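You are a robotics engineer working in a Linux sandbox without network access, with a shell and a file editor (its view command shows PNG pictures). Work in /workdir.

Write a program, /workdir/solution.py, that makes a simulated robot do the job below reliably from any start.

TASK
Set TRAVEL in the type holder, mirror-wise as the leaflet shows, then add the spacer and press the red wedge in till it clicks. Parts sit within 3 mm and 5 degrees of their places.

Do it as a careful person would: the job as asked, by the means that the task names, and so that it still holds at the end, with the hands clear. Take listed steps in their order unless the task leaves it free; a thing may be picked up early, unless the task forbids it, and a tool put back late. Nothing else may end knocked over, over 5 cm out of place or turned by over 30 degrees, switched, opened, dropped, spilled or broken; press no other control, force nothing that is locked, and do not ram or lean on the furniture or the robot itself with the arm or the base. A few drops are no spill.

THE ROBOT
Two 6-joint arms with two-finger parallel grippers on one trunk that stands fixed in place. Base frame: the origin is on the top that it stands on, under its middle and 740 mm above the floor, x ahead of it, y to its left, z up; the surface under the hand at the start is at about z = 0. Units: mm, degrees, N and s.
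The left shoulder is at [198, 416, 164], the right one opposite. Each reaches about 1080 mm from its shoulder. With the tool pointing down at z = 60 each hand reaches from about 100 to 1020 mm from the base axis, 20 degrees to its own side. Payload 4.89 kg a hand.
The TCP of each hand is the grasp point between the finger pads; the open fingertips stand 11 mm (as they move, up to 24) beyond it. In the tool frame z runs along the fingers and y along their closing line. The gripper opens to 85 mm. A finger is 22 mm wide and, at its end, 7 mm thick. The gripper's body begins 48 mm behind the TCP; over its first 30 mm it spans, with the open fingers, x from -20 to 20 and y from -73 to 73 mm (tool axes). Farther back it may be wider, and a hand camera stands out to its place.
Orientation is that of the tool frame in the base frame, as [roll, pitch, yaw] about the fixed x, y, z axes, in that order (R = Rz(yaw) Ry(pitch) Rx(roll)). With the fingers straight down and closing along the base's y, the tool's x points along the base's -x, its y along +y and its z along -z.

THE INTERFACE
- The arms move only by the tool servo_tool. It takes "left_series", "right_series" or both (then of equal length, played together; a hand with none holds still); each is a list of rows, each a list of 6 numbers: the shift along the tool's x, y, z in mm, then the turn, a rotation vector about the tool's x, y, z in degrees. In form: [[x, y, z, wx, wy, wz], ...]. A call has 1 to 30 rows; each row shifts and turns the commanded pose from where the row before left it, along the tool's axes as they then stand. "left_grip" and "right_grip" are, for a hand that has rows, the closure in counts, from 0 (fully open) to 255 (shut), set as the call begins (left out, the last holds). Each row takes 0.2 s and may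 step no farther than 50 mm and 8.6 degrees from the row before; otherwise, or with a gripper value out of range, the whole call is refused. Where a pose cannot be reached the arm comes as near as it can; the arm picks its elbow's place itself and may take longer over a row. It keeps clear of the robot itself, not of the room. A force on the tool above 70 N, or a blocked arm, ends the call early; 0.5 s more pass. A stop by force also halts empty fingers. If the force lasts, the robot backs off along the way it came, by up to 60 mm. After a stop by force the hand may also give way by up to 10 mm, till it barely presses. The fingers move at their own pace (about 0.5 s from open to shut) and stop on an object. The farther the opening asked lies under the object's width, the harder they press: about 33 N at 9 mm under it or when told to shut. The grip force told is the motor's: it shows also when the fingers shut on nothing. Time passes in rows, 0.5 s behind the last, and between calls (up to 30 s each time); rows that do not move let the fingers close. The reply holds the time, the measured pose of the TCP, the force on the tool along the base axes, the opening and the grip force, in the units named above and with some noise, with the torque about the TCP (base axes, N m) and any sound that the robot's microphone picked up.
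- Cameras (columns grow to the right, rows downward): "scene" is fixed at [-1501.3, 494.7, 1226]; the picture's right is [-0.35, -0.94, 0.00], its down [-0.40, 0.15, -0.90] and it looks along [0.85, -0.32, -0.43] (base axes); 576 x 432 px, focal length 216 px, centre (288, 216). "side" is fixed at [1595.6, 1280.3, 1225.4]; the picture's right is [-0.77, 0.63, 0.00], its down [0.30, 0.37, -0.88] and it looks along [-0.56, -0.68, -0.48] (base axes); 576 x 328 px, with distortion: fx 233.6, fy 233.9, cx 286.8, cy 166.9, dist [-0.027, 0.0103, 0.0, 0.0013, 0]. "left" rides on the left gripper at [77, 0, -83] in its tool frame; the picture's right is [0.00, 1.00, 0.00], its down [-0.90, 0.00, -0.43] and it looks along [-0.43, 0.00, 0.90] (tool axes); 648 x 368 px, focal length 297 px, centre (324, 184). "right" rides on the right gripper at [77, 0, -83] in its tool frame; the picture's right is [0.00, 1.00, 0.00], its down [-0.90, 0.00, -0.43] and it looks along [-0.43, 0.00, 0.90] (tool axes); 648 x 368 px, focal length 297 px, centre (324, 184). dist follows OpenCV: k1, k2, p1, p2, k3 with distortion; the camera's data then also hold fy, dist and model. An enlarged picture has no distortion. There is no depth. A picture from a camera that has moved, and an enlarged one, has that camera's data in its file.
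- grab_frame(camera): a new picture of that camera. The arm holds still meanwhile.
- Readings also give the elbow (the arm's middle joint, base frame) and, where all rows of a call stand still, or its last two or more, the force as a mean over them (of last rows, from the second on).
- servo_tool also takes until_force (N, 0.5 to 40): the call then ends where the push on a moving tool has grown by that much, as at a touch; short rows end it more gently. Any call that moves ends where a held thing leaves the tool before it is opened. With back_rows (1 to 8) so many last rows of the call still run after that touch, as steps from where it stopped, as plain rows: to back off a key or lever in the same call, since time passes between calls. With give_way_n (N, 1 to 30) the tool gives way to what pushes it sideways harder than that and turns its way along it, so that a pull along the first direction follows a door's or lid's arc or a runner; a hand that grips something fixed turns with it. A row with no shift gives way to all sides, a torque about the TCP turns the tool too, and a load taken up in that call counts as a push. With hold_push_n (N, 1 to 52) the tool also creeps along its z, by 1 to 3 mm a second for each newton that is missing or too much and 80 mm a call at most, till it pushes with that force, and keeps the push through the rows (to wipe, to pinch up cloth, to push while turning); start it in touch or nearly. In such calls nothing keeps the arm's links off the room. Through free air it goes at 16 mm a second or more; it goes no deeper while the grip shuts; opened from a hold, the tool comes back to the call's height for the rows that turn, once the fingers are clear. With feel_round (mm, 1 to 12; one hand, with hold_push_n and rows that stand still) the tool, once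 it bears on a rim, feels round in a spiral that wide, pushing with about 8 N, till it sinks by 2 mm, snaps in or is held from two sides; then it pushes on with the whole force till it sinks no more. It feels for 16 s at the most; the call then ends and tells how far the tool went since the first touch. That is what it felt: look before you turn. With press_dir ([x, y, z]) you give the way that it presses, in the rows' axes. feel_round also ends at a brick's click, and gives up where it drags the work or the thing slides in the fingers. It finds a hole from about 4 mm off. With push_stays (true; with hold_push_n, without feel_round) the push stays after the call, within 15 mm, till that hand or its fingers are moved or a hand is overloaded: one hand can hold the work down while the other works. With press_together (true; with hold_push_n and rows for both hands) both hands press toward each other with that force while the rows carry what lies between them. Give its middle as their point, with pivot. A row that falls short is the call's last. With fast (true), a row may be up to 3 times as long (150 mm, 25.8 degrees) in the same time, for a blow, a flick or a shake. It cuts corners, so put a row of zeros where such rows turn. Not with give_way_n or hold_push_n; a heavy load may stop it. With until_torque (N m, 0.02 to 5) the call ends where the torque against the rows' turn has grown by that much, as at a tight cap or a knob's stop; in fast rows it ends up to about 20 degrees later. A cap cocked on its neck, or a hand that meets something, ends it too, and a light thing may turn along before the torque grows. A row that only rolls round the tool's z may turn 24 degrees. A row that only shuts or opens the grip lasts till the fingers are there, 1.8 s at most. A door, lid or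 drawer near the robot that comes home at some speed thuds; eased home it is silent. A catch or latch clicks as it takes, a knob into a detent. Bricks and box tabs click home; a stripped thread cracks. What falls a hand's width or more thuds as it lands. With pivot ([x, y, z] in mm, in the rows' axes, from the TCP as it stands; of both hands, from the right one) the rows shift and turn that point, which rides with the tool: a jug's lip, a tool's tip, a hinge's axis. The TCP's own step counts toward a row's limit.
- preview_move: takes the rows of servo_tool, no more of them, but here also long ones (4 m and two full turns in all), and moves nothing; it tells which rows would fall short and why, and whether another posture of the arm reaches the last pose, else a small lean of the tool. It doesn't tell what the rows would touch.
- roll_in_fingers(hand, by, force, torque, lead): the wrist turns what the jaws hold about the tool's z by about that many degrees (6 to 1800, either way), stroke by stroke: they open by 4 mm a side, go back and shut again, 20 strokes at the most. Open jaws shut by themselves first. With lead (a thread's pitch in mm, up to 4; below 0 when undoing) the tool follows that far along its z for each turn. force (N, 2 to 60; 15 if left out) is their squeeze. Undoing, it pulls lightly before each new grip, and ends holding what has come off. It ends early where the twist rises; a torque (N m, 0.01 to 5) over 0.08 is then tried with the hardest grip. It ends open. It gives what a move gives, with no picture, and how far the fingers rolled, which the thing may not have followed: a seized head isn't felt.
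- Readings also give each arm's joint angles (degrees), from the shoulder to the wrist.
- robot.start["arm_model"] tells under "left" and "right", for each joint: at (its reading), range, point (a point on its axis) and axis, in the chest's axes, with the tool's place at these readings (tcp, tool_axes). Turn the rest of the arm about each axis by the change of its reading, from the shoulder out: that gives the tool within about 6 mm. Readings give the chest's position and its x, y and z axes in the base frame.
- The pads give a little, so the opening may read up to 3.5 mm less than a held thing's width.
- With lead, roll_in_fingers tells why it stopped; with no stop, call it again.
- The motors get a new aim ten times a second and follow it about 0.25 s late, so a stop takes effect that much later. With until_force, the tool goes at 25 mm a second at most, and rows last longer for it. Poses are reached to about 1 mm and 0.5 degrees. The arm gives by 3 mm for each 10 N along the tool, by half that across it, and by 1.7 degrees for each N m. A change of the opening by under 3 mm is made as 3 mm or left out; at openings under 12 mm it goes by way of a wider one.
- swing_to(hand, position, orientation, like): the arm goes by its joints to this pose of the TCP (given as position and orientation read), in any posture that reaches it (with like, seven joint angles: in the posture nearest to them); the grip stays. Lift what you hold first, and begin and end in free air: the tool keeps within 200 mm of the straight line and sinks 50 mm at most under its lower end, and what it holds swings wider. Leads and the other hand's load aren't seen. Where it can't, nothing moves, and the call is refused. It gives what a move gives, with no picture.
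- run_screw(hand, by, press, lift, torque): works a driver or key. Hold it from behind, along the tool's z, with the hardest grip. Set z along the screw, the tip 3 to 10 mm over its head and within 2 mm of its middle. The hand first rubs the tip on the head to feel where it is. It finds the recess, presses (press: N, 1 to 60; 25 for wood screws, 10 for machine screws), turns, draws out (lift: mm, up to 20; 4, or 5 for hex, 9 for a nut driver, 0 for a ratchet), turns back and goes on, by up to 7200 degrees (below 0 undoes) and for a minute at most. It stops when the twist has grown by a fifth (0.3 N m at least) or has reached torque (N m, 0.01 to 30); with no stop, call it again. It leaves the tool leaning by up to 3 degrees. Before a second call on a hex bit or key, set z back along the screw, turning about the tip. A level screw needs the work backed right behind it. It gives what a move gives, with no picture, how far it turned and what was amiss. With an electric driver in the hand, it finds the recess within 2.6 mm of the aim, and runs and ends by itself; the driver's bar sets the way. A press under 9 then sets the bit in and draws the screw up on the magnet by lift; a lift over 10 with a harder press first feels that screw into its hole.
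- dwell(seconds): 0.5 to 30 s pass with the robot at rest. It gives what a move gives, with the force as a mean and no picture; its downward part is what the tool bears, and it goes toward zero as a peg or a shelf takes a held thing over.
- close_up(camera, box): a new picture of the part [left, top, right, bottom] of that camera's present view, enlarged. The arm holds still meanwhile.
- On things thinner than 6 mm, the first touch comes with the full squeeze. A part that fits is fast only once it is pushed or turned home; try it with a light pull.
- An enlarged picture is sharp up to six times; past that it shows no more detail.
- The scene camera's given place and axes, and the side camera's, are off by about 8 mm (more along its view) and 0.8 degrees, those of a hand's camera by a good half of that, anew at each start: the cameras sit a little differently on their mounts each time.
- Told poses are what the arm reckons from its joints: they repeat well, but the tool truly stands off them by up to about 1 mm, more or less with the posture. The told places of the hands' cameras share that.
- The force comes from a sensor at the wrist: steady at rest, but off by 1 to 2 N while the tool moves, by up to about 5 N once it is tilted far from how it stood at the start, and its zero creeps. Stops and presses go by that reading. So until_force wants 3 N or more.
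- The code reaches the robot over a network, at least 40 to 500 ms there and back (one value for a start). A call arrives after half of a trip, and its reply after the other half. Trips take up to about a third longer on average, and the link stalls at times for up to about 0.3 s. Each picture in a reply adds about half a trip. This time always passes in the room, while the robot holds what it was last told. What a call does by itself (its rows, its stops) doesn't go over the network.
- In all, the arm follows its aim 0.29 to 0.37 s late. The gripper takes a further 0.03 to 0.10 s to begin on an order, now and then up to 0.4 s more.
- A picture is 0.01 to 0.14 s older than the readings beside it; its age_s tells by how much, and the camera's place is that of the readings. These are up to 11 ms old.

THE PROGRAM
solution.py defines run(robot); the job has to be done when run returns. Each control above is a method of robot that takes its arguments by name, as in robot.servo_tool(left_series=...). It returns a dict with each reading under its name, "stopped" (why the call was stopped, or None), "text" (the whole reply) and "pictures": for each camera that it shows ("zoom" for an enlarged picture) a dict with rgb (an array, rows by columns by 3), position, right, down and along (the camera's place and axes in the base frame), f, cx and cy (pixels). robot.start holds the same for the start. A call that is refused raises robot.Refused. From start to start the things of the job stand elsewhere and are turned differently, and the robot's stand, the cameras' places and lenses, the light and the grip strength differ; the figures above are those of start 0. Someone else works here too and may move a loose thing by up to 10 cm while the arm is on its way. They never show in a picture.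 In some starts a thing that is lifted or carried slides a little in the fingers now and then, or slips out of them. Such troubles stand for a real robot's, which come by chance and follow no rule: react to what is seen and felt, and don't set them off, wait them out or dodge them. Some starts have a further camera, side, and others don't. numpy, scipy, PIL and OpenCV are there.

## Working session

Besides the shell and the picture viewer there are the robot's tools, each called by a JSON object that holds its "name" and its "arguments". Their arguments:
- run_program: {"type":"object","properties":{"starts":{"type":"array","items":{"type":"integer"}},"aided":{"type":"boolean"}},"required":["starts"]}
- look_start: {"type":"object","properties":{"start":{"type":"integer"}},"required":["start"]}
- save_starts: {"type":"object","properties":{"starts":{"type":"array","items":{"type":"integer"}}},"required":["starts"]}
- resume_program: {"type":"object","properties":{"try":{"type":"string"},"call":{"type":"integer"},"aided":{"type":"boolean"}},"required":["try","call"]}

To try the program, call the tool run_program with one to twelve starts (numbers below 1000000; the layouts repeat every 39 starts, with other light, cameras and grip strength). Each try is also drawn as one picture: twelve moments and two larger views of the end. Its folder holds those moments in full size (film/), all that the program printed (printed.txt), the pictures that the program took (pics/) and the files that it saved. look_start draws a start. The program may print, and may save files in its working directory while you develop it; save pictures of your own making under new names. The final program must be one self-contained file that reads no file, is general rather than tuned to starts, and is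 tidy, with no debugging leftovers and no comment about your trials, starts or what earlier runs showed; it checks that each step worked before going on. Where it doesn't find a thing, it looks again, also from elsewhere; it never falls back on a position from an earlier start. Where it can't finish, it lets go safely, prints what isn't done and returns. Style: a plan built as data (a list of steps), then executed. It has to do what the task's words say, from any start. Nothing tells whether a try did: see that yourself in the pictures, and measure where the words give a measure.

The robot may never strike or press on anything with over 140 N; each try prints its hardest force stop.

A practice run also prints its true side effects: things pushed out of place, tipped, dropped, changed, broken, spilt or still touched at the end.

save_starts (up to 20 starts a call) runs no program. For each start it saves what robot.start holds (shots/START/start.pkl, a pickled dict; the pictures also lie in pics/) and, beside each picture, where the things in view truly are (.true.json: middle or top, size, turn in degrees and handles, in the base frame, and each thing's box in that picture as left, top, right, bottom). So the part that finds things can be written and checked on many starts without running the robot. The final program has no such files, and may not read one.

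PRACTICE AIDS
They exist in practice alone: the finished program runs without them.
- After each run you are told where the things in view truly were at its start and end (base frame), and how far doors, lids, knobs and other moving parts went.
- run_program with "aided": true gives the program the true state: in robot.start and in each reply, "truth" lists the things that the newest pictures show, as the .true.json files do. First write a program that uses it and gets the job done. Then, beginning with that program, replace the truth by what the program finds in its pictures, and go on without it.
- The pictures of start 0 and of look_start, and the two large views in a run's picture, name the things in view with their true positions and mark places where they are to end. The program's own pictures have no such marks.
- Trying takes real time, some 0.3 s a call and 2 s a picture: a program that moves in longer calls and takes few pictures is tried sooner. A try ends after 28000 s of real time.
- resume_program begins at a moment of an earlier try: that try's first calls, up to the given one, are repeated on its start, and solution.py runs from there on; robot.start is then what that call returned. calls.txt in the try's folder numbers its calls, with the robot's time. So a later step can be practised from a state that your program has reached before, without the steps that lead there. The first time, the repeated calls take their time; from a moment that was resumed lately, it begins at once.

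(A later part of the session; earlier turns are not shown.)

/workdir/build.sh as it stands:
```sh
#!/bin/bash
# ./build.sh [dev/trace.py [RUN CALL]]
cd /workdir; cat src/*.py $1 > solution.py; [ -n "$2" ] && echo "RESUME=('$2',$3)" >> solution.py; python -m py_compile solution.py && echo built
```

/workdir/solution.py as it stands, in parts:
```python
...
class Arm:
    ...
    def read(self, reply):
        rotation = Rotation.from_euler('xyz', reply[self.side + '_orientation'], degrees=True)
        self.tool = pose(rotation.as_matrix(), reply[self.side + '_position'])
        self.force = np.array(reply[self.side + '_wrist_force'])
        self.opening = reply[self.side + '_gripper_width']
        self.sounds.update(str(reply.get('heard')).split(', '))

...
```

{"name": "run_program", "arguments": {"starts": [181,184,185,186,187,188,189,192,194,179,166,169], "aided": true}}

```text
start 181: the program ran to its end; ended at 830 s after 332 calls; force stops 0; side effects: none; picture: runs/045_start181/film.png
truly, at the start (base frame, mm): brass letter t type middle [164.0, 627.0, 17.0], turned -75.0 degrees; brass letter r type middle [238.0, 516.0, 17.0], turned 105.0 degrees; brass letter a type middle [247.0, 649.0, 17.0], turned 105.0 degrees; brass letter e type middle [258.0, 609.0, 17.0], turned -75.0 degrees; brass letter l type middle [206.0, 638.0, 17.0], turned 15.0 degrees; foil order slip middle [485.0, 80.0, 0.0], turned -96.0 degrees; wooden palm middle [370.0, -163.0, 57.0], turned -90.0 degrees; brass letter n type middle [216.0, 598.0, 17.0], turned -75.0 degrees; passport cover middle [360.0, 85.0, 5.0], turned -94.0 degrees; brass letter f type middle [269.0, 568.0, 17.0], turned -75.0 degrees; brass letter p type middle [227.0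, 557.0, 17.0], turned -75.0 degrees; type case middle [222.0, 577.0, 6.0], turned -75.0 degrees; brass letter k type middle [280.0, 527.0, 17.0], turned 15.0 degrees; brass letter w type middle [186.0, 546.0, 17.0], turned 105.0 degrees; palm block middle [370.0, -168.0, 15.0], turned -90.0 degrees; brass letter y type middle [197.0, 505.0, 17.0], turned -75.0 degrees
truly, at the end (base frame, mm): brass letter t type middle [270.0, 340.0, 38.0], turned -90.0 degrees; brass letter r type middle [270.0, 356.0, 38.0], turned -90.0 degrees; brass letter a type middle [270.0, 372.0, 38.0], turned -90.0 degrees; brass letter v type middle [270.0, 388.0, 38.0], turned -90.0 degrees; brass letter e type middle [270.0, 404.0, 38.0], turned -90.0 degrees; brass letter l type middle [270.0, 418.0, 38.0], turned -90.0 degrees; steel spacer middle [270.0, 431.0, 36.0], turned -90.0 degrees; red locking wedge middle [270.0, 446.0, 37.0], turned -90.0 degrees; brass letter k type middle [280.0, 527.0, 17.0], turned 15.0 degrees; brass letter y type middle [197.0, 505.0, 17.0], turned -75.0 degrees; brass letter p type middle [227.0, 557.0, 17.0], turned -75.0 degrees; brass letter f type middle [269.0, 568.0, 17.0], turned -75.0 degrees; brass letter w type middle [186.0, 546.0, 17.0], turned 105.0 degrees; foil stamp leaflet middle [511.0, 394.0, 133.0], turned -84.0 degrees; type case middle [222.0, 577.0, 6.0], turned -75.0 degrees; brass letter n type middle [216.0, 598.0, 17.0], turned -75.0 degrees
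TRAVEL is set and the wedge has clicked in.
100 pics 575s cpu 31 rss 253

start 184: the program ran to its end; ended at 463 s after 250 calls; force stops 0; side effects: none; picture: runs/045_start184/film.png
truly, at the start (base frame, mm): brass letter t type middle [346.0, 428.0, 17.0], turned -125.0 degrees; brass letter r type middle [310.0, 300.0, 17.0], turned 55.0 degrees; brass letter a type middle [417.0, 379.0, 17.0], turned 55.0 degrees; brass letter v type middle [322.0, 393.0, 17.0], turned -125.0 degrees; brass letter e type middle [393.0, 344.0, 17.0], turned -125.0 degrees; brass letter l type middle [382.0, 403.0, 17.0], turned -35.0 degrees; foil stamp leaflet middle [526.0, 24.0, 133.0], turned -135.0 degrees; brass letter n type middle [358.0, 369.0, 17.0], turned -125.0 degrees; type case middle [346.0, 352.0, 6.0], turned -125.0 degrees; brass letter p type middle [334.0, 334.0, 17.0], turned -125.0 degrees; brass letter f type middle [369.0, 310.0, 17.0], turned -125.0 degrees; brass letter w type middle [299.0, 359.0, 17.0], turned 55.0 degrees
truly, at the end (base frame, mm): brass letter t type middle [219.0, 120.0, 38.0], turned -135.0 degrees; brass letter r type middle [230.0, 131.0, 38.0], turned -135.0 degrees; brass letter a type middle [242.0, 143.0, 38.0], turned -135.0 degrees; brass letter v type middle [253.0, 155.0, 38.0], turned -135.0 degrees; brass letter e type middle [264.0, 165.0, 38.0], turned -135.0 degrees; brass letter l type middle [275.0, 175.0, 38.0], turned -135.0 degrees; steel spacer middle [284.0, 185.0, 36.0], turned 45.0 degrees; red locking wedge middle [294.0, 195.0, 37.0], turned -135.0 degrees; brass letter k type middle [345.0, 275.0, 17.0], turned -35.0 degrees; brass letter y type middle [275.0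, 324.0, 17.0], turned -125.0 degrees; brass letter f type middle [369.0, 310.0, 17.0], turned -125.0 degrees; brass letter p type middle [334.0, 334.0, 17.0], turned -125.0 degrees; brass letter w type middle [299.0, 359.0, 17.0], turned 55.0 degrees; type case middle [346.0, 352.0, 6.0], turned -125.0 degrees; brass letter n type middle [358.0, 369.0, 17.0], turned -125.0 degrees; foil stamp leaflet middle [526.0, 24.0, 133.0], turned -135.0 degrees
TRAVEL is set and the wedge has clicked in.
72 pics 379s cpu 36 rss 210

start 185: the program ran to its end; ended at 911 s after 408 calls; force stops 0; side effects: none; picture: runs/045_start185/film.png
truly, at the start (base frame, mm): brass letter t type middle [252.0, 665.0, 17.0], turned -59.0 degrees; brass letter r type middle [353.0, 579.0, 17.0], turned 121.0 degrees; brass letter a type middle [325.0, 710.0, 17.0], turned 121.0 degrees; brass letter v type middle [273.0, 629.0, 17.0], turned -59.0 degrees; brass letter e type middle [347.0, 674.0, 17.0], turned -59.0 degrees; brass letter l type middle [288.0, 687.0, 17.0], turned 31.0 degrees; steel spacer middle [225.0, 165.0, 10.0], turned 74.0 degrees; red locking wedge middle [176.0, 325.0, 4.0], turned -79.0 degrees; wooden palm middle [370.0, -163.0, 57.0], turned -90.0 degrees; wooden thumb middle [235.0, -39.0, 44.0], turned -90.0 degrees; medium wooden finger middle [235.0, -89.0, 50.0], turned -90.0 degrees; passport cover middle [360.0, 85.0, 5.0], turned -94.0 degrees; foil order slip middle [485.0, 80.0, 0.0], turned -96.0 degrees; short wooden finger middle [235.0, -135.0, 42.0], turned -90.0 degrees; long wooden finger middle [235.0, -181.0, 56.0], turned -90.0 degrees; palm block middle [370.0, -168.0, 15.0], turned -90.0 degrees
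truly, at the end (base frame, mm): brass letter t type middle [270.0, 340.0, 38.0], turned -90.0 degrees; brass letter r type middle [270.0, 356.0, 38.0], turned -90.0 degrees; brass letter a type middle [270.0, 372.0, 38.0], turned -90.0 degrees; brass letter v type middle [270.0, 388.0, 38.0], turned -90.0 degrees; brass letter e type middle [270.0, 404.0, 38.0], turned -90.0 degrees; brass letter l type middle [270.0, 418.0, 38.0], turned -90.0 degrees; steel spacer middle [270.0, 431.0, 36.0], turned 90.0 degrees; red locking wedge middle [270.0, 446.0, 37.0], turned -89.0 degrees; brass letter y type middle [316.0, 557.0, 17.0], turned -59.0 degrees; brass letter w type middle [295.0, 593.0, 17.0], turned 121.0 degrees; brass letter p type middle [332.0, 615.0, 17.0], turned -59.0 degrees; brass letter k type middle [390.0, 602.0, 17.0], turned 31.0 degrees; foil stamp leaflet middle [558.0, 373.0, 133.0], turned -91.0 degrees; type case middle [321.0, 633.0, 6.0], turned -59.0 degrees; brass letter n type middle [310.0, 651.0, 17.0], turned -59.0 degrees; brass letter f type middle [369.0, 638.0, 17.0], turned -59.0 degrees
set the L: the fingers are 3.1 mm apart: the part is not squarely between them
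set the spacer: stopped in row 8 (right hand): the held thing left the tool; the commanded pose is now the measured one
TRAVEL is set and the wedge has clicked in.
122 pics 638s cpu 43 rss 259

start 186: the program ran to its end; ended at 932 s after 446 calls; force stops 0; side effects: none; picture: runs/045_start186/film.png
truly, at the start (base frame, mm): brass letter t type middle [315.0, 539.0, 17.0], turned -82.0 degrees; brass letter r type middle [375.0, 420.0, 17.0], turned 98.0 degrees; brass letter a type middle [400.0, 551.0, 17.0], turned 98.0 degrees; brass letter v type middle [320.0, 497.0, 17.0], turned -82.0 degrees; brass letter e type middle [406.0, 509.0, 17.0], turned -82.0 degrees; brass letter l type middle [357.0, 545.0, 17.0], turned 8.0 degrees; red locking wedge middle [276.0, 19.0, 4.0], turned 3.0 degrees; passport cover middle [410.0, -15.0, 5.0], turned -94.0 degrees; wooden thumb middle [285.0, -139.0, 44.0], turned -90.0 degrees; foil order slip middle [535.0, -20.0, 0.0], turned -96.0 degrees; medium wooden finger middle [285.0, -189.0, 50.0], turned -90.0 degrees; foil stamp leaflet middle [614.0, 286.0, 133.0], turned -90.0 degrees; short wooden finger middle [285.0, -235.0, 42.0], turned -90.0 degrees; wooden palm middle [420.0, -263.0, 57.0], turned -90.0 degrees
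truly, at the end (base frame, mm): brass letter t type middle [320.0, 240.0, 38.0], turned -90.0 degrees; brass letter r type middle [320.0, 256.0, 38.0], turned -90.0 degrees; brass letter a type middle [320.0, 272.0, 38.0], turned -90.0 degrees; brass letter v type middle [320.0, 288.0, 38.0], turned -90.0 degrees; brass letter e type middle [320.0, 304.0, 38.0], turned -90.0 degrees; brass letter l type middle [320.0, 318.0, 38.0], turned -90.0 degrees; steel spacer middle [320.0, 331.0, 36.0], turned 90.0 degrees; red locking wedge middle [320.0, 346.0, 37.0], turned -90.0 degrees; brass letter y type middle [332.0, 414.0, 17.0], turned -82.0 degrees; brass letter k type middle [417.0, 426.0, 17.0], turned 8.0 degrees; brass letter w type middle [326.0, 456.0, 17.0], turned 98.0 degrees; brass letter p type middle [369.0, 462.0, 17.0], turned -82.0 degrees; brass letter f type middle [411.0, 468.0, 17.0], turned -82.0 degrees; type case middle [366.0, 483.0, 6.0], turned -82.0 degrees; brass letter n type middle [363.0, 503.0, 17.0], turned -82.0 degrees; foil stamp leaflet middle [614.0, 286.0, 133.0], turned -90.0 degrees
set the T: stopped in row 6 (left hand): the held thing left the tool; the commanded pose is now the measured one
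set the T: stopped in row 16 (left hand): the held thing left the tool; the commanded pose is now the measured one
set the spacer: stopped in row 1 (right hand): the held thing left the tool; the commanded pose is now the measured one
set the spacer: stopped in row 1 (right hand): the held thing left the tool; the commanded pose is now the measured one
TRAVEL is set and the wedge has clicked in.
160 pics 683s cpu 89 rss 337

start 187: the program ran to its end; ended at 476 s after 264 calls; force stops 0; side effects: none; picture: runs/045_start187/film.png
truly, at the start (base frame, mm): brass letter t type middle [458.0, 345.0, 17.0], turned -129.0 degrees; brass letter r type middle [411.0, 220.0, 17.0], turned 51.0 degrees; brass letter a type middle [524.0, 291.0, 17.0], turned 51.0 degrees; brass letter v type middle [431.0, 313.0, 17.0], turned -129.0 degrees; brass letter e type middle [498.0, 258.0, 17.0], turned -129.0 degrees; brass letter l type middle [491.0, 318.0, 17.0], turned -39.0 degrees; steel spacer middle [60.0, 236.0, 10.0], turned -65.0 degrees; red locking wedge middle [251.0, 61.0, 4.0], turned 26.0 degrees; foil stamp leaflet middle [491.0, 3.0, 133.0], turned -134.0 degrees; brass letter n type middle [464.0, 285.0, 17.0], turned -129.0 degrees; brass letter w type middle [405.0, 280.0, 17.0], turned 51.0 degrees; type case middle [451.0, 269.0, 6.0], turned -129.0 degrees; brass letter p type middle [438.0, 253.0, 17.0], turned -129.0 degrees; brass letter y type middle [378.0, 247.0, 17.0], turned -129.0 degrees; brass letter f type middle [471.0, 226.0, 17.0], turned -129.0 degrees
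truly, at the end (base frame, mm): brass letter t type middle [219.0, 120.0, 38.0], turned -135.0 degrees; brass letter r type middle [230.0, 131.0, 38.0], turned -135.0 degrees; brass letter a type middle [242.0, 143.0, 38.0], turned -135.0 degrees; brass letter v type middle [253.0, 155.0, 38.0], turned -135.0 degrees; brass letter e type middle [264.0, 165.0, 38.0], turned -135.0 degrees; brass letter l type middle [275.0, 176.0, 38.0], turned -135.0 degrees; steel spacer middle [284.0, 185.0, 36.0], turned -135.0 degrees; red locking wedge middle [294.0, 195.0, 37.0], turned -135.0 degrees; brass letter y type middle [378.0, 247.0, 17.0], turned -129.0 degrees; brass letter k type middle [445.0, 193.0, 17.0], turned -39.0 degrees; brass letter w type middle [405.0, 280.0, 17.0], turned 51.0 degrees; brass letter p type middle [438.0, 253.0, 17.0], turned -129.0 degrees; brass letter f type middle [471.0, 226.0, 17.0], turned -129.0 degrees; type case middle [451.0, 269.0, 6.0], turned -129.0 degrees; brass letter n type middle [464.0, 285.0, 17.0], turned -129.0 degrees; foil stamp leaflet middle [491.0, 3.0, 133.0], turned -134.0 degrees
set the L: it is no longer where it was
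TRAVEL is set and the wedge has clicked in.
88 pics 378s cpu 26 rss 225

start 188: the program ran to its end; ended at 718 s after 345 calls; force stops 0; side effects: none; picture: runs/045_start188/film.png
truly, at the start (base frame, mm): brass letter t type middle [313.0, 637.0, 17.0], turned -69.0 degrees; brass letter r type middle [399.0, 536.0, 17.0], turned 111.0 degrees; brass letter a type middle [393.0, 669.0, 17.0], turned 111.0 degrees; brass letter v type middle [328.0, 598.0, 17.0], turned -69.0 degrees; brass letter e type middle [408.0, 629.0, 17.0], turned -69.0 degrees; brass letter l type middle [353.0, 653.0, 17.0], turned 21.0 degrees; steel spacer middle [375.0, 273.0, 10.0], turned 73.0 degrees; red locking wedge middle [213.0, 352.0, 4.0], turned -85.0 degrees; passport cover middle [410.0, 35.0, 5.0], turned -94.0 degrees; foil order slip middle [535.0, 30.0, 0.0], turned -96.0 degrees; wooden thumb middle [285.0, -89.0, 44.0], turned -90.0 degrees; medium wooden finger middle [285.0, -139.0, 50.0], turned -90.0 degrees; wooden palm middle [420.0, -213.0, 57.0], turned -90.0 degrees; foil stamp leaflet middle [612.0, 341.0, 133.0], turned -88.0 degrees; short wooden finger middle [285.0, -185.0, 42.0], turned -90.0 degrees; palm block middle [420.0, -218.0, 15.0], turned -90.0 degrees
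truly, at the end (base frame, mm): brass letter t type middle [320.0, 290.0, 38.0], turned -90.0 degrees; brass letter r type middle [320.0, 306.0, 38.0], turned -90.0 degrees; brass letter a type middle [320.0, 322.0, 38.0], turned -90.0 degrees; brass letter v type middle [320.0, 338.0, 38.0], turned -90.0 degrees; brass letter e type middle [320.0, 354.0, 38.0], turned -90.0 degrees; brass letter l type middle [320.0, 368.0, 38.0], turned -90.0 degrees; steel spacer middle [320.0, 381.0, 36.0], turned 90.0 degrees; red locking wedge middle [320.0, 396.0, 37.0], turned -90.0 degrees; brass letter y type middle [359.0, 520.0, 17.0], turned -69.0 degrees; brass letter w type middle [343.0, 559.0, 17.0], turned 111.0 degrees; brass letter k type middle [439.0, 551.0, 17.0], turned 21.0 degrees; brass letter p type middle [383.0, 575.0, 17.0], turned -69.0 degrees; foil stamp leaflet middle [612.0, 341.0, 133.0], turned -88.0 degrees; type case middle [376.0, 594.0, 6.0], turned -69.0 degrees; brass letter f type middle [423.0, 590.0, 17.0], turned -69.0 degrees; brass letter n type middle [368.0, 614.0, 17.0], turned -69.0 degrees
set the wedge: stopped in row 6 (right hand): the held thing left the tool; the commanded pose is now the measured one
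set the wedge: stopped in row 22 (right hand): the held thing left the tool; the commanded pose is now the measured one
TRAVEL is set and the wedge has clicked in.
113 pics 531s cpu 60 rss 278

start 189: the program ran to its end; ended at 414 s after 229 calls; force stops 0; side effects: none; picture: runs/045_start189/film.png
truly, at the start (base frame, mm): brass letter t type middle [295.0, 539.0, 17.0], turned -52.0 degrees; brass letter r type middle [406.0, 466.0, 17.0], turned 128.0 degrees; brass letter a type middle [363.0, 592.0, 17.0], turned 128.0 degrees; brass letter v type middle [321.0, 506.0, 17.0], turned -52.0 degrees; brass letter e type middle [389.0, 559.0, 17.0], turned -52.0 degrees; brass letter l type middle [329.0, 566.0, 17.0], turned 38.0 degrees; steel spacer middle [121.0, 8.0, 10.0], turned -156.0 degrees; red locking wedge middle [170.0, 82.0, 4.0], turned 59.0 degrees; passport cover middle [410.0, 35.0, 5.0], turned -94.0 degrees; foil order slip middle [535.0, 30.0, 0.0], turned -96.0 degrees; wooden thumb middle [285.0, -89.0, 44.0], turned -90.0 degrees; medium wooden finger middle [285.0, -139.0, 50.0], turned -90.0 degrees; wooden palm middle [420.0, -213.0, 57.0], turned -90.0 degrees; short wooden finger middle [285.0, -185.0, 42.0], turned -90.0 degrees; foil stamp leaflet middle [619.0, 340.0, 133.0], turned -90.0 degrees; palm block middle [420.0, -218.0, 15.0], turned -90.0 degrees
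truly, at the end (base frame, mm): brass letter t type middle [320.0, 290.0, 38.0], turned -90.0 degrees; brass letter r type middle [320.0, 306.0, 38.0], turned -90.0 degrees; brass letter a type middle [320.0, 322.0, 38.0], turned -90.0 degrees; brass letter v type middle [320.0, 338.0, 38.0], turned -90.0 degrees; brass letter e type middle [320.0, 354.0, 38.0], turned -90.0 degrees; brass letter l type middle [320.0, 368.0, 38.0], turned -90.0 degrees; steel spacer middle [320.0, 381.0, 36.0], turned -90.0 degrees; red locking wedge middle [320.0, 396.0, 37.0], turned -90.0 degrees; brass letter y type middle [372.0, 440.0, 17.0], turned -52.0 degrees; brass letter w type middle [347.0, 473.0, 17.0], turned 128.0 degrees; brass letter p type middle [381.0, 499.0, 17.0], turned -52.0 degrees; brass letter k type middle [440.0, 492.0, 17.0], turned 38.0 degrees; type case middle [368.0, 516.0, 6.0], turned -52.0 degrees; brass letter n type middle [355.0, 532.0, 17.0], turned -52.0 degrees; brass letter f type middle [415.0, 526.0, 17.0], turned -52.0 degrees; foil stamp leaflet middle [619.0, 340.0, 133.0], turned -90.0 degrees
TRAVEL is set and the wedge has clicked in.
70 pics 318s cpu 20 rss 217

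start 192: the program ran to its end; ended at 927 s after 395 calls; force stops 0; side effects: none; picture: runs/045_start192/film.png
truly, at the start (base frame, mm): brass letter t type middle [326.0, 621.0, 17.0], turned -82.0 degrees; brass letter r type middle [385.0, 502.0, 17.0], turned 98.0 degrees; brass letter a type middle [411.0, 632.0, 17.0], turned 98.0 degrees; brass letter v type middle [331.0, 579.0, 17.0], turned -82.0 degrees; brass letter e type middle [416.0, 591.0, 17.0], turned -82.0 degrees; brass letter l type middle [368.0, 627.0, 17.0], turned 8.0 degrees; steel spacer middle [435.0, 376.0, 10.0], turned -60.0 degrees; passport cover middle [410.0, 35.0, 5.0], turned -94.0 degrees; foil order slip middle [535.0, 30.0, 0.0], turned -96.0 degrees; wooden thumb middle [285.0, -89.0, 44.0], turned -90.0 degrees; medium wooden finger middle [285.0, -139.0, 50.0], turned -90.0 degrees; wooden palm middle [420.0, -213.0, 57.0], turned -90.0 degrees; short wooden finger middle [285.0, -185.0, 42.0], turned -90.0 degrees; palm block middle [420.0, -218.0, 15.0], turned -90.0 degrees; foil stamp leaflet middle [608.0, 356.0, 133.0], turned -93.0 degrees; finger block middle [285.0, -185.0, 10.0], turned -90.0 degrees
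truly, at the end (base frame, mm): brass letter t type middle [320.0, 290.0, 38.0], turned -90.0 degrees; brass letter r type middle [320.0, 306.0, 38.0], turned -90.0 degrees; brass letter a type middle [320.0, 322.0, 38.0], turned -90.0 degrees; brass letter v type middle [320.0, 338.0, 38.0], turned -90.0 degrees; brass letter e type middle [320.0, 354.0, 38.0], turned -90.0 degrees; brass letter l type middle [320.0, 368.0, 38.0], turned -90.0 degrees; steel spacer middle [320.0, 381.0, 36.0], turned -90.0 degrees; red locking wedge middle [320.0, 396.0, 37.0], turned -91.0 degrees; brass letter y type middle [342.0, 496.0, 17.0], turned -82.0 degrees; brass letter k type middle [428.0, 507.0, 17.0], turned 8.0 degrees; brass letter w type middle [337.0, 538.0, 17.0], turned 98.0 degrees; brass letter p type middle [379.0, 543.0, 17.0], turned -82.0 degrees; brass letter f type middle [422.0, 549.0, 17.0], turned -82.0 degrees; type case middle [377.0, 564.0, 6.0], turned -82.0 degrees; foil stamp leaflet middle [608.0, 356.0, 133.0], turned -93.0 degrees; brass letter n type middle [374.0, 585.0, 17.0], turned -82.0 degrees
set the wedge: stopped in row 6 (right hand): the held thing left the tool; the commanded pose is now the measured one
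set the wedge: stopped in row 22 (right hand): the held thing left the tool; the commanded pose is now the measured one
set the wedge: stopped in row 26 (right hand): the held thing left the tool; the commanded pose is now the measured one
TRAVEL is set and the wedge has clicked in.
125 pics 676s cpu 90 rss 314

start 194: the program ran to its end; ended at 461 s after 259 calls; force stops 0; side effects: none; picture: runs/045_start194/film.png
truly, at the start (base frame, mm): brass letter t type middle [433.0, 434.0, 17.0], turned -165.0 degrees; brass letter r type middle [322.0, 360.0, 17.0], turned 15.0 degrees; brass letter a type middle [455.0, 351.0, 17.0], turned 15.0 degrees; brass letter v type middle [392.0, 423.0, 17.0], turned -165.0 degrees; brass letter e type middle [414.0, 340.0, 17.0], turned -165.0 degrees; brass letter l type middle [444.0, 392.0, 17.0], turned -75.0 degrees; steel spacer middle [162.0, 170.0, 10.0], turned 30.0 degrees; red locking wedge middle [324.0, 160.0, 4.0], turned 178.0 degrees; foil stamp leaflet middle [451.0, 10.0, 133.0], turned -139.0 degrees
truly, at the end (base frame, mm): brass letter t type middle [219.0, 120.0, 38.0], turned -135.0 degrees; brass letter r type middle [230.0, 131.0, 38.0], turned -135.0 degrees; brass letter a type middle [242.0, 143.0, 38.0], turned -135.0 degrees; brass letter v type middle [254.0, 154.0, 38.0], turned -135.0 degrees; brass letter e type middle [264.0, 165.0, 38.0], turned -135.0 degrees; brass letter l type middle [275.0, 175.0, 38.0], turned -135.0 degrees; steel spacer middle [284.0, 185.0, 36.0], turned 45.0 degrees; red locking wedge middle [294.0, 195.0, 37.0], turned -135.0 degrees; brass letter k type middle [333.0, 318.0, 17.0], turned -75.0 degrees; foil stamp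 leaflet middle [451.0, 10.0, 133.0], turned -139.0 degrees; brass letter f type middle [374.0, 329.0, 17.0], turned -165.0 degrees; brass letter p type middle [363.0, 370.0, 17.0], turned -165.0 degrees; brass letter y type middle [311.0, 401.0, 17.0], turned -165.0 degrees; type case middle [383.0, 376.0, 6.0], turned -165.0 degrees; brass letter n type middle [403.0, 381.0, 17.0], turned -165.0 degrees; brass letter w type middle [352.0, 412.0, 17.0], turned 15.0 degrees
TRAVEL is set and the wedge has clicked in.
77 pics 363s cpu 22 rss 208

start 179: the program ran to its end; ended at 1148 s after 502 calls; force stops 0; side effects: none; picture: runs/045_start179/film.png
truly, at the start (base frame, mm): brass letter t type middle [137.0, 671.0, 17.0], turned -88.0 degrees; brass letter r type middle [184.0, 546.0, 17.0], turned 92.0 degrees; brass letter a type middle [223.0, 674.0, 17.0], turned 92.0 degrees; brass letter v type middle [138.0, 629.0, 17.0], turned -88.0 degrees; brass letter e type middle [224.0, 632.0, 17.0], turned -88.0 degrees; brass letter l type middle [180.0, 672.0, 17.0], turned 2.0 degrees; steel spacer middle [273.0, 224.0, 10.0], turned 57.0 degrees; passport cover middle [360.0, 85.0, 5.0], turned -94.0 degrees; wooden thumb middle [235.0, -39.0, 44.0], turned -90.0 degrees; foil order slip middle [485.0, 80.0, 0.0], turned -96.0 degrees; medium wooden finger middle [235.0, -89.0, 50.0], turned -90.0 degrees; wooden palm middle [370.0, -163.0, 57.0], turned -90.0 degrees; short wooden finger middle [235.0, -135.0, 42.0], turned -90.0 degrees; palm block middle [370.0, -168.0, 15.0], turned -90.0 degrees; long wooden finger middle [235.0, -181.0, 56.0], turned -90.0 degrees; finger block middle [235.0, -135.0, 10.0], turned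 -90.0 degrees
truly, at the end (base frame, mm): brass letter t type middle [270.0, 340.0, 38.0], turned -90.0 degrees; brass letter r type middle [270.0, 356.0, 38.0], turned -90.0 degrees; brass letter a type middle [270.0, 372.0, 38.0], turned -90.0 degrees; brass letter v type middle [270.0, 388.0, 38.0], turned -90.0 degrees; brass letter e type middle [270.0, 404.0, 38.0], turned -90.0 degrees; brass letter l type middle [270.0, 418.0, 38.0], turned -90.0 degrees; steel spacer middle [270.0, 431.0, 36.0], turned -90.0 degrees; red locking wedge middle [270.0, 446.0, 37.0], turned -90.0 degrees; brass letter k type middle [227.0, 548.0, 17.0], turned 2.0 degrees; brass letter f type middle [225.0, 590.0, 17.0], turned -88.0 degrees; brass letter y type middle [141.0, 545.0, 17.0], turned -88.0 degrees; brass letter p type middle [182.0, 588.0, 17.0], turned -88.0 degrees; brass letter w type middle [139.0, 587.0, 17.0], turned 92.0 degrees; foil stamp leaflet middle [557.0, 425.0, 133.0], turned -88.0 degrees; type case middle [182.0, 609.0, 6.0], turned -88.0 degrees; brass letter n type middle [181.0, 630.0, 17.0], turned -88.0 degrees
set the V: stopped in row 6 (left hand): the held thing left the tool; the commanded pose is now the measured one
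set the V: the fingers met something on the way down
set the V: stopped in row 6 (left hand): the held thing left the tool; the commanded pose is now the measured one
set the V: stopped in row 7 (right hand): the held thing left the tool; the commanded pose is now the measured one
set the E: stopped in row 5 (right hand): the held thing left the tool; the commanded pose is now the measured one
TRAVEL is set and the wedge has clicked in.
159 pics 811s cpu 100 rss 304

start 166: the program ran to its end; ended at 546 s after 276 calls; force stops 0; side effects: none; picture: runs/045_start166/film.png
truly, at the start (base frame, mm): brass letter a type middle [423.0, 392.0, 17.0], turned 36.0 degrees; brass letter e type middle [389.0, 368.0, 17.0], turned -144.0 degrees; brass letter l type middle [398.0, 427.0, 17.0], turned -54.0 degrees; type case middle [347.0, 390.0, 6.0], turned -144.0 degrees; foil stamp leaflet middle [479.0, 73.0, 133.0], turned -153.0 degrees
truly, at the end (base frame, mm): brass letter t type middle [219.0, 120.0, 38.0], turned -135.0 degrees; brass letter r type middle [230.0, 131.0, 38.0], turned -135.0 degrees; brass letter a type middle [242.0, 143.0, 38.0], turned -135.0 degrees; brass letter v type middle [253.0, 155.0, 38.0], turned -135.0 degrees; brass letter e type middle [264.0, 165.0, 38.0], turned -135.0 degrees; brass letter l type middle [275.0, 176.0, 38.0], turned -135.0 degrees; steel spacer middle [284.0, 185.0, 36.0], turned 45.0 degrees; red locking wedge middle [294.0, 195.0, 37.0], turned -135.0 degrees; brass letter k type middle [321.0, 319.0, 17.0], turned -54.0 degrees; foil stamp leaflet middle [479.0, 73.0, 133.0], turned -153.0 degrees; brass letter f type middle [355.0, 343.0, 17.0], turned -144.0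 degrees; brass letter p type middle [330.0, 378.0, 17.0], turned -144.0 degrees; brass letter y type middle [270.0, 388.0, 17.0], turned -144.0 degrees; type case middle [347.0, 390.0, 6.0], turned -144.0 degrees; brass letter w type middle [305.0, 413.0, 17.0], turned 36.0 degrees; brass letter n type middle [364.0, 403.0, 17.0], turned -144.0 degrees
TRAVEL is set and the wedge has clicked in.
77 pics 414s cpu 23 rss 213

start 169: the program ran to its end; ended at 595 s after 282 calls; force stops 0; side effects: none; picture: runs/045_start169/film.png
truly, at the start (base frame, mm): brass letter t type middle [333.0, 488.0, 17.0], turned -111.0 degrees; brass letter r type middle [328.0, 355.0, 17.0], turned 69.0 degrees; brass letter a type middle [413.0, 458.0, 17.0], turned 69.0 degrees; brass letter v type middle [318.0, 449.0, 17.0], turned -111.0 degrees; brass letter e type middle [398.0, 418.0, 17.0], turned -111.0 degrees; brass letter l type middle [373.0, 473.0, 17.0], turned -21.0 degrees; red locking wedge middle [109.0, 143.0, 4.0], turned 102.0 degrees; foil stamp leaflet middle [520.0, 37.0, 133.0], turned -134.0 degrees
truly, at the end (base frame, mm): brass letter t type middle [219.0, 120.0, 38.0], turned -135.0 degrees; brass letter r type middle [230.0, 131.0, 38.0], turned -135.0 degrees; brass letter a type middle [242.0, 143.0, 38.0], turned -135.0 degrees; brass letter v type middle [253.0, 154.0, 38.0], turned -135.0 degrees; brass letter e type middle [264.0, 165.0, 38.0], turned -135.0 degrees; brass letter l type middle [274.0, 176.0, 38.0], turned -135.0 degrees; steel spacer middle [284.0, 185.0, 36.0], turned 45.0 degrees; red locking wedge middle [294.0, 195.0, 37.0], turned -135.0 degrees; brass letter k type middle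 [368.0, 340.0, 17.0], turned -21.0 degrees; brass letter y type middle [288.0, 371.0, 17.0], turned -111.0 degrees; foil stamp leaflet middle [520.0, 37.0, 133.0], turned -134.0 degrees; brass letter p type middle [343.0, 395.0, 17.0], turned -111.0 degrees; brass letter f type middle [383.0, 379.0, 17.0], turned -111.0 degrees; brass letter w type middle [303.0, 410.0, 17.0], turned 69.0 degrees; type case middle [350.0, 414.0, 6.0], turned -111.0 degrees; brass letter n type middle [358.0, 434.0, 17.0], turned -111.0 degrees
set the A: stopped in row 6 (left hand): the held thing left the tool; the commanded pose is now the measured one
TRAVEL is set and the wedge has clicked in.
88 pics 467s cpu 60 rss 226
```

```bash
cd /workdir; ./build.sh; wc -l solution.py; python -m pyflakes solution.py 2>&1 | head; python - <<'E'
import ast,re,collections
s=open('solution.py').read(); t=ast.parse(s)
names=set()
for n in ast.walk(t):
    if isinstance(n,(ast.FunctionDef,ast.ClassDef)): names.add(n.name)
    if isinstance(n,ast.Name) and isinstance(n.ctx,ast.Store): names.add(n.id)
    if isinstance(n,ast.Attribute) and isinstance(n.ctx,ast.Store): names.add(n.attr)
    if isinstance(n,ast.alias): names.add((n.asname or n.name).split('.')[0])
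    if isinstance(n,ast.arg): names.add(n.arg)
print([n for n in names if len(re.findall(r'\b'+n+r'\b',s))<2])
print(max(len(l) for l in s.splitlines()))
E
grep -n "#" solution.py; grep -n -i "open(\|truth\|pickle\|trial\|start [0-9]\|debug\|TODO\|print(" solution.py; tail -5 solution.py | cat -A | cut -c1-100
```

```text
built
1950 solution.py
python3.13: No module named pyflakes
['run']
120
40:# ---------------------------------------------------------------- poses
107:# ---------------------------------------------------------------- the things of the job
124:# Body width and the outline of the raised letter seen from above, in tenths of a mm.
275:# ---------------------------------------------------------------- the robot's build
289:# Each link as a row of balls: its frame, its two ends, the number of balls and their radius.
423:# ---------------------------------------------------------------- seeing
861:# ---------------------------------------------------------------- what stands on the table
1023:# ---------------------------------------------------------------- moving
1197:# ---------------------------------------------------------------- choosing grips
1424:# ---------------------------------------------------------------- finding things
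1649:# ---------------------------------------------------------------- doing the job
594:def in_the_open(points, eye):
1672:            print(f'{name}: {trouble}')
1950:    print('Not done: ' + '; '.join(undone) if undone else f'{WORD} is set and the wedge has clicked in.')
        if trouble and all(job.attempt('recover', job.recover) for _ in range(4)):$
            job.attempt('let go', job.leave)$
    job.attempt('take the hands clear', job.leave)$
    undone = [step.name for step in plan if not step.is_done()]$
    print('Not done: ' + '; '.join(undone) if undone else f'{WORD} is set and the wedge has clicked 
```

```bash
cd /workdir; md5sum solution.py; cp solution.py dev/final_a.py; ls -d runs/*_start2[3-9][0-9] 2>/dev/null
```

```text
00e0fe051ac01c7e9f77cade5820842a  solution.py
```

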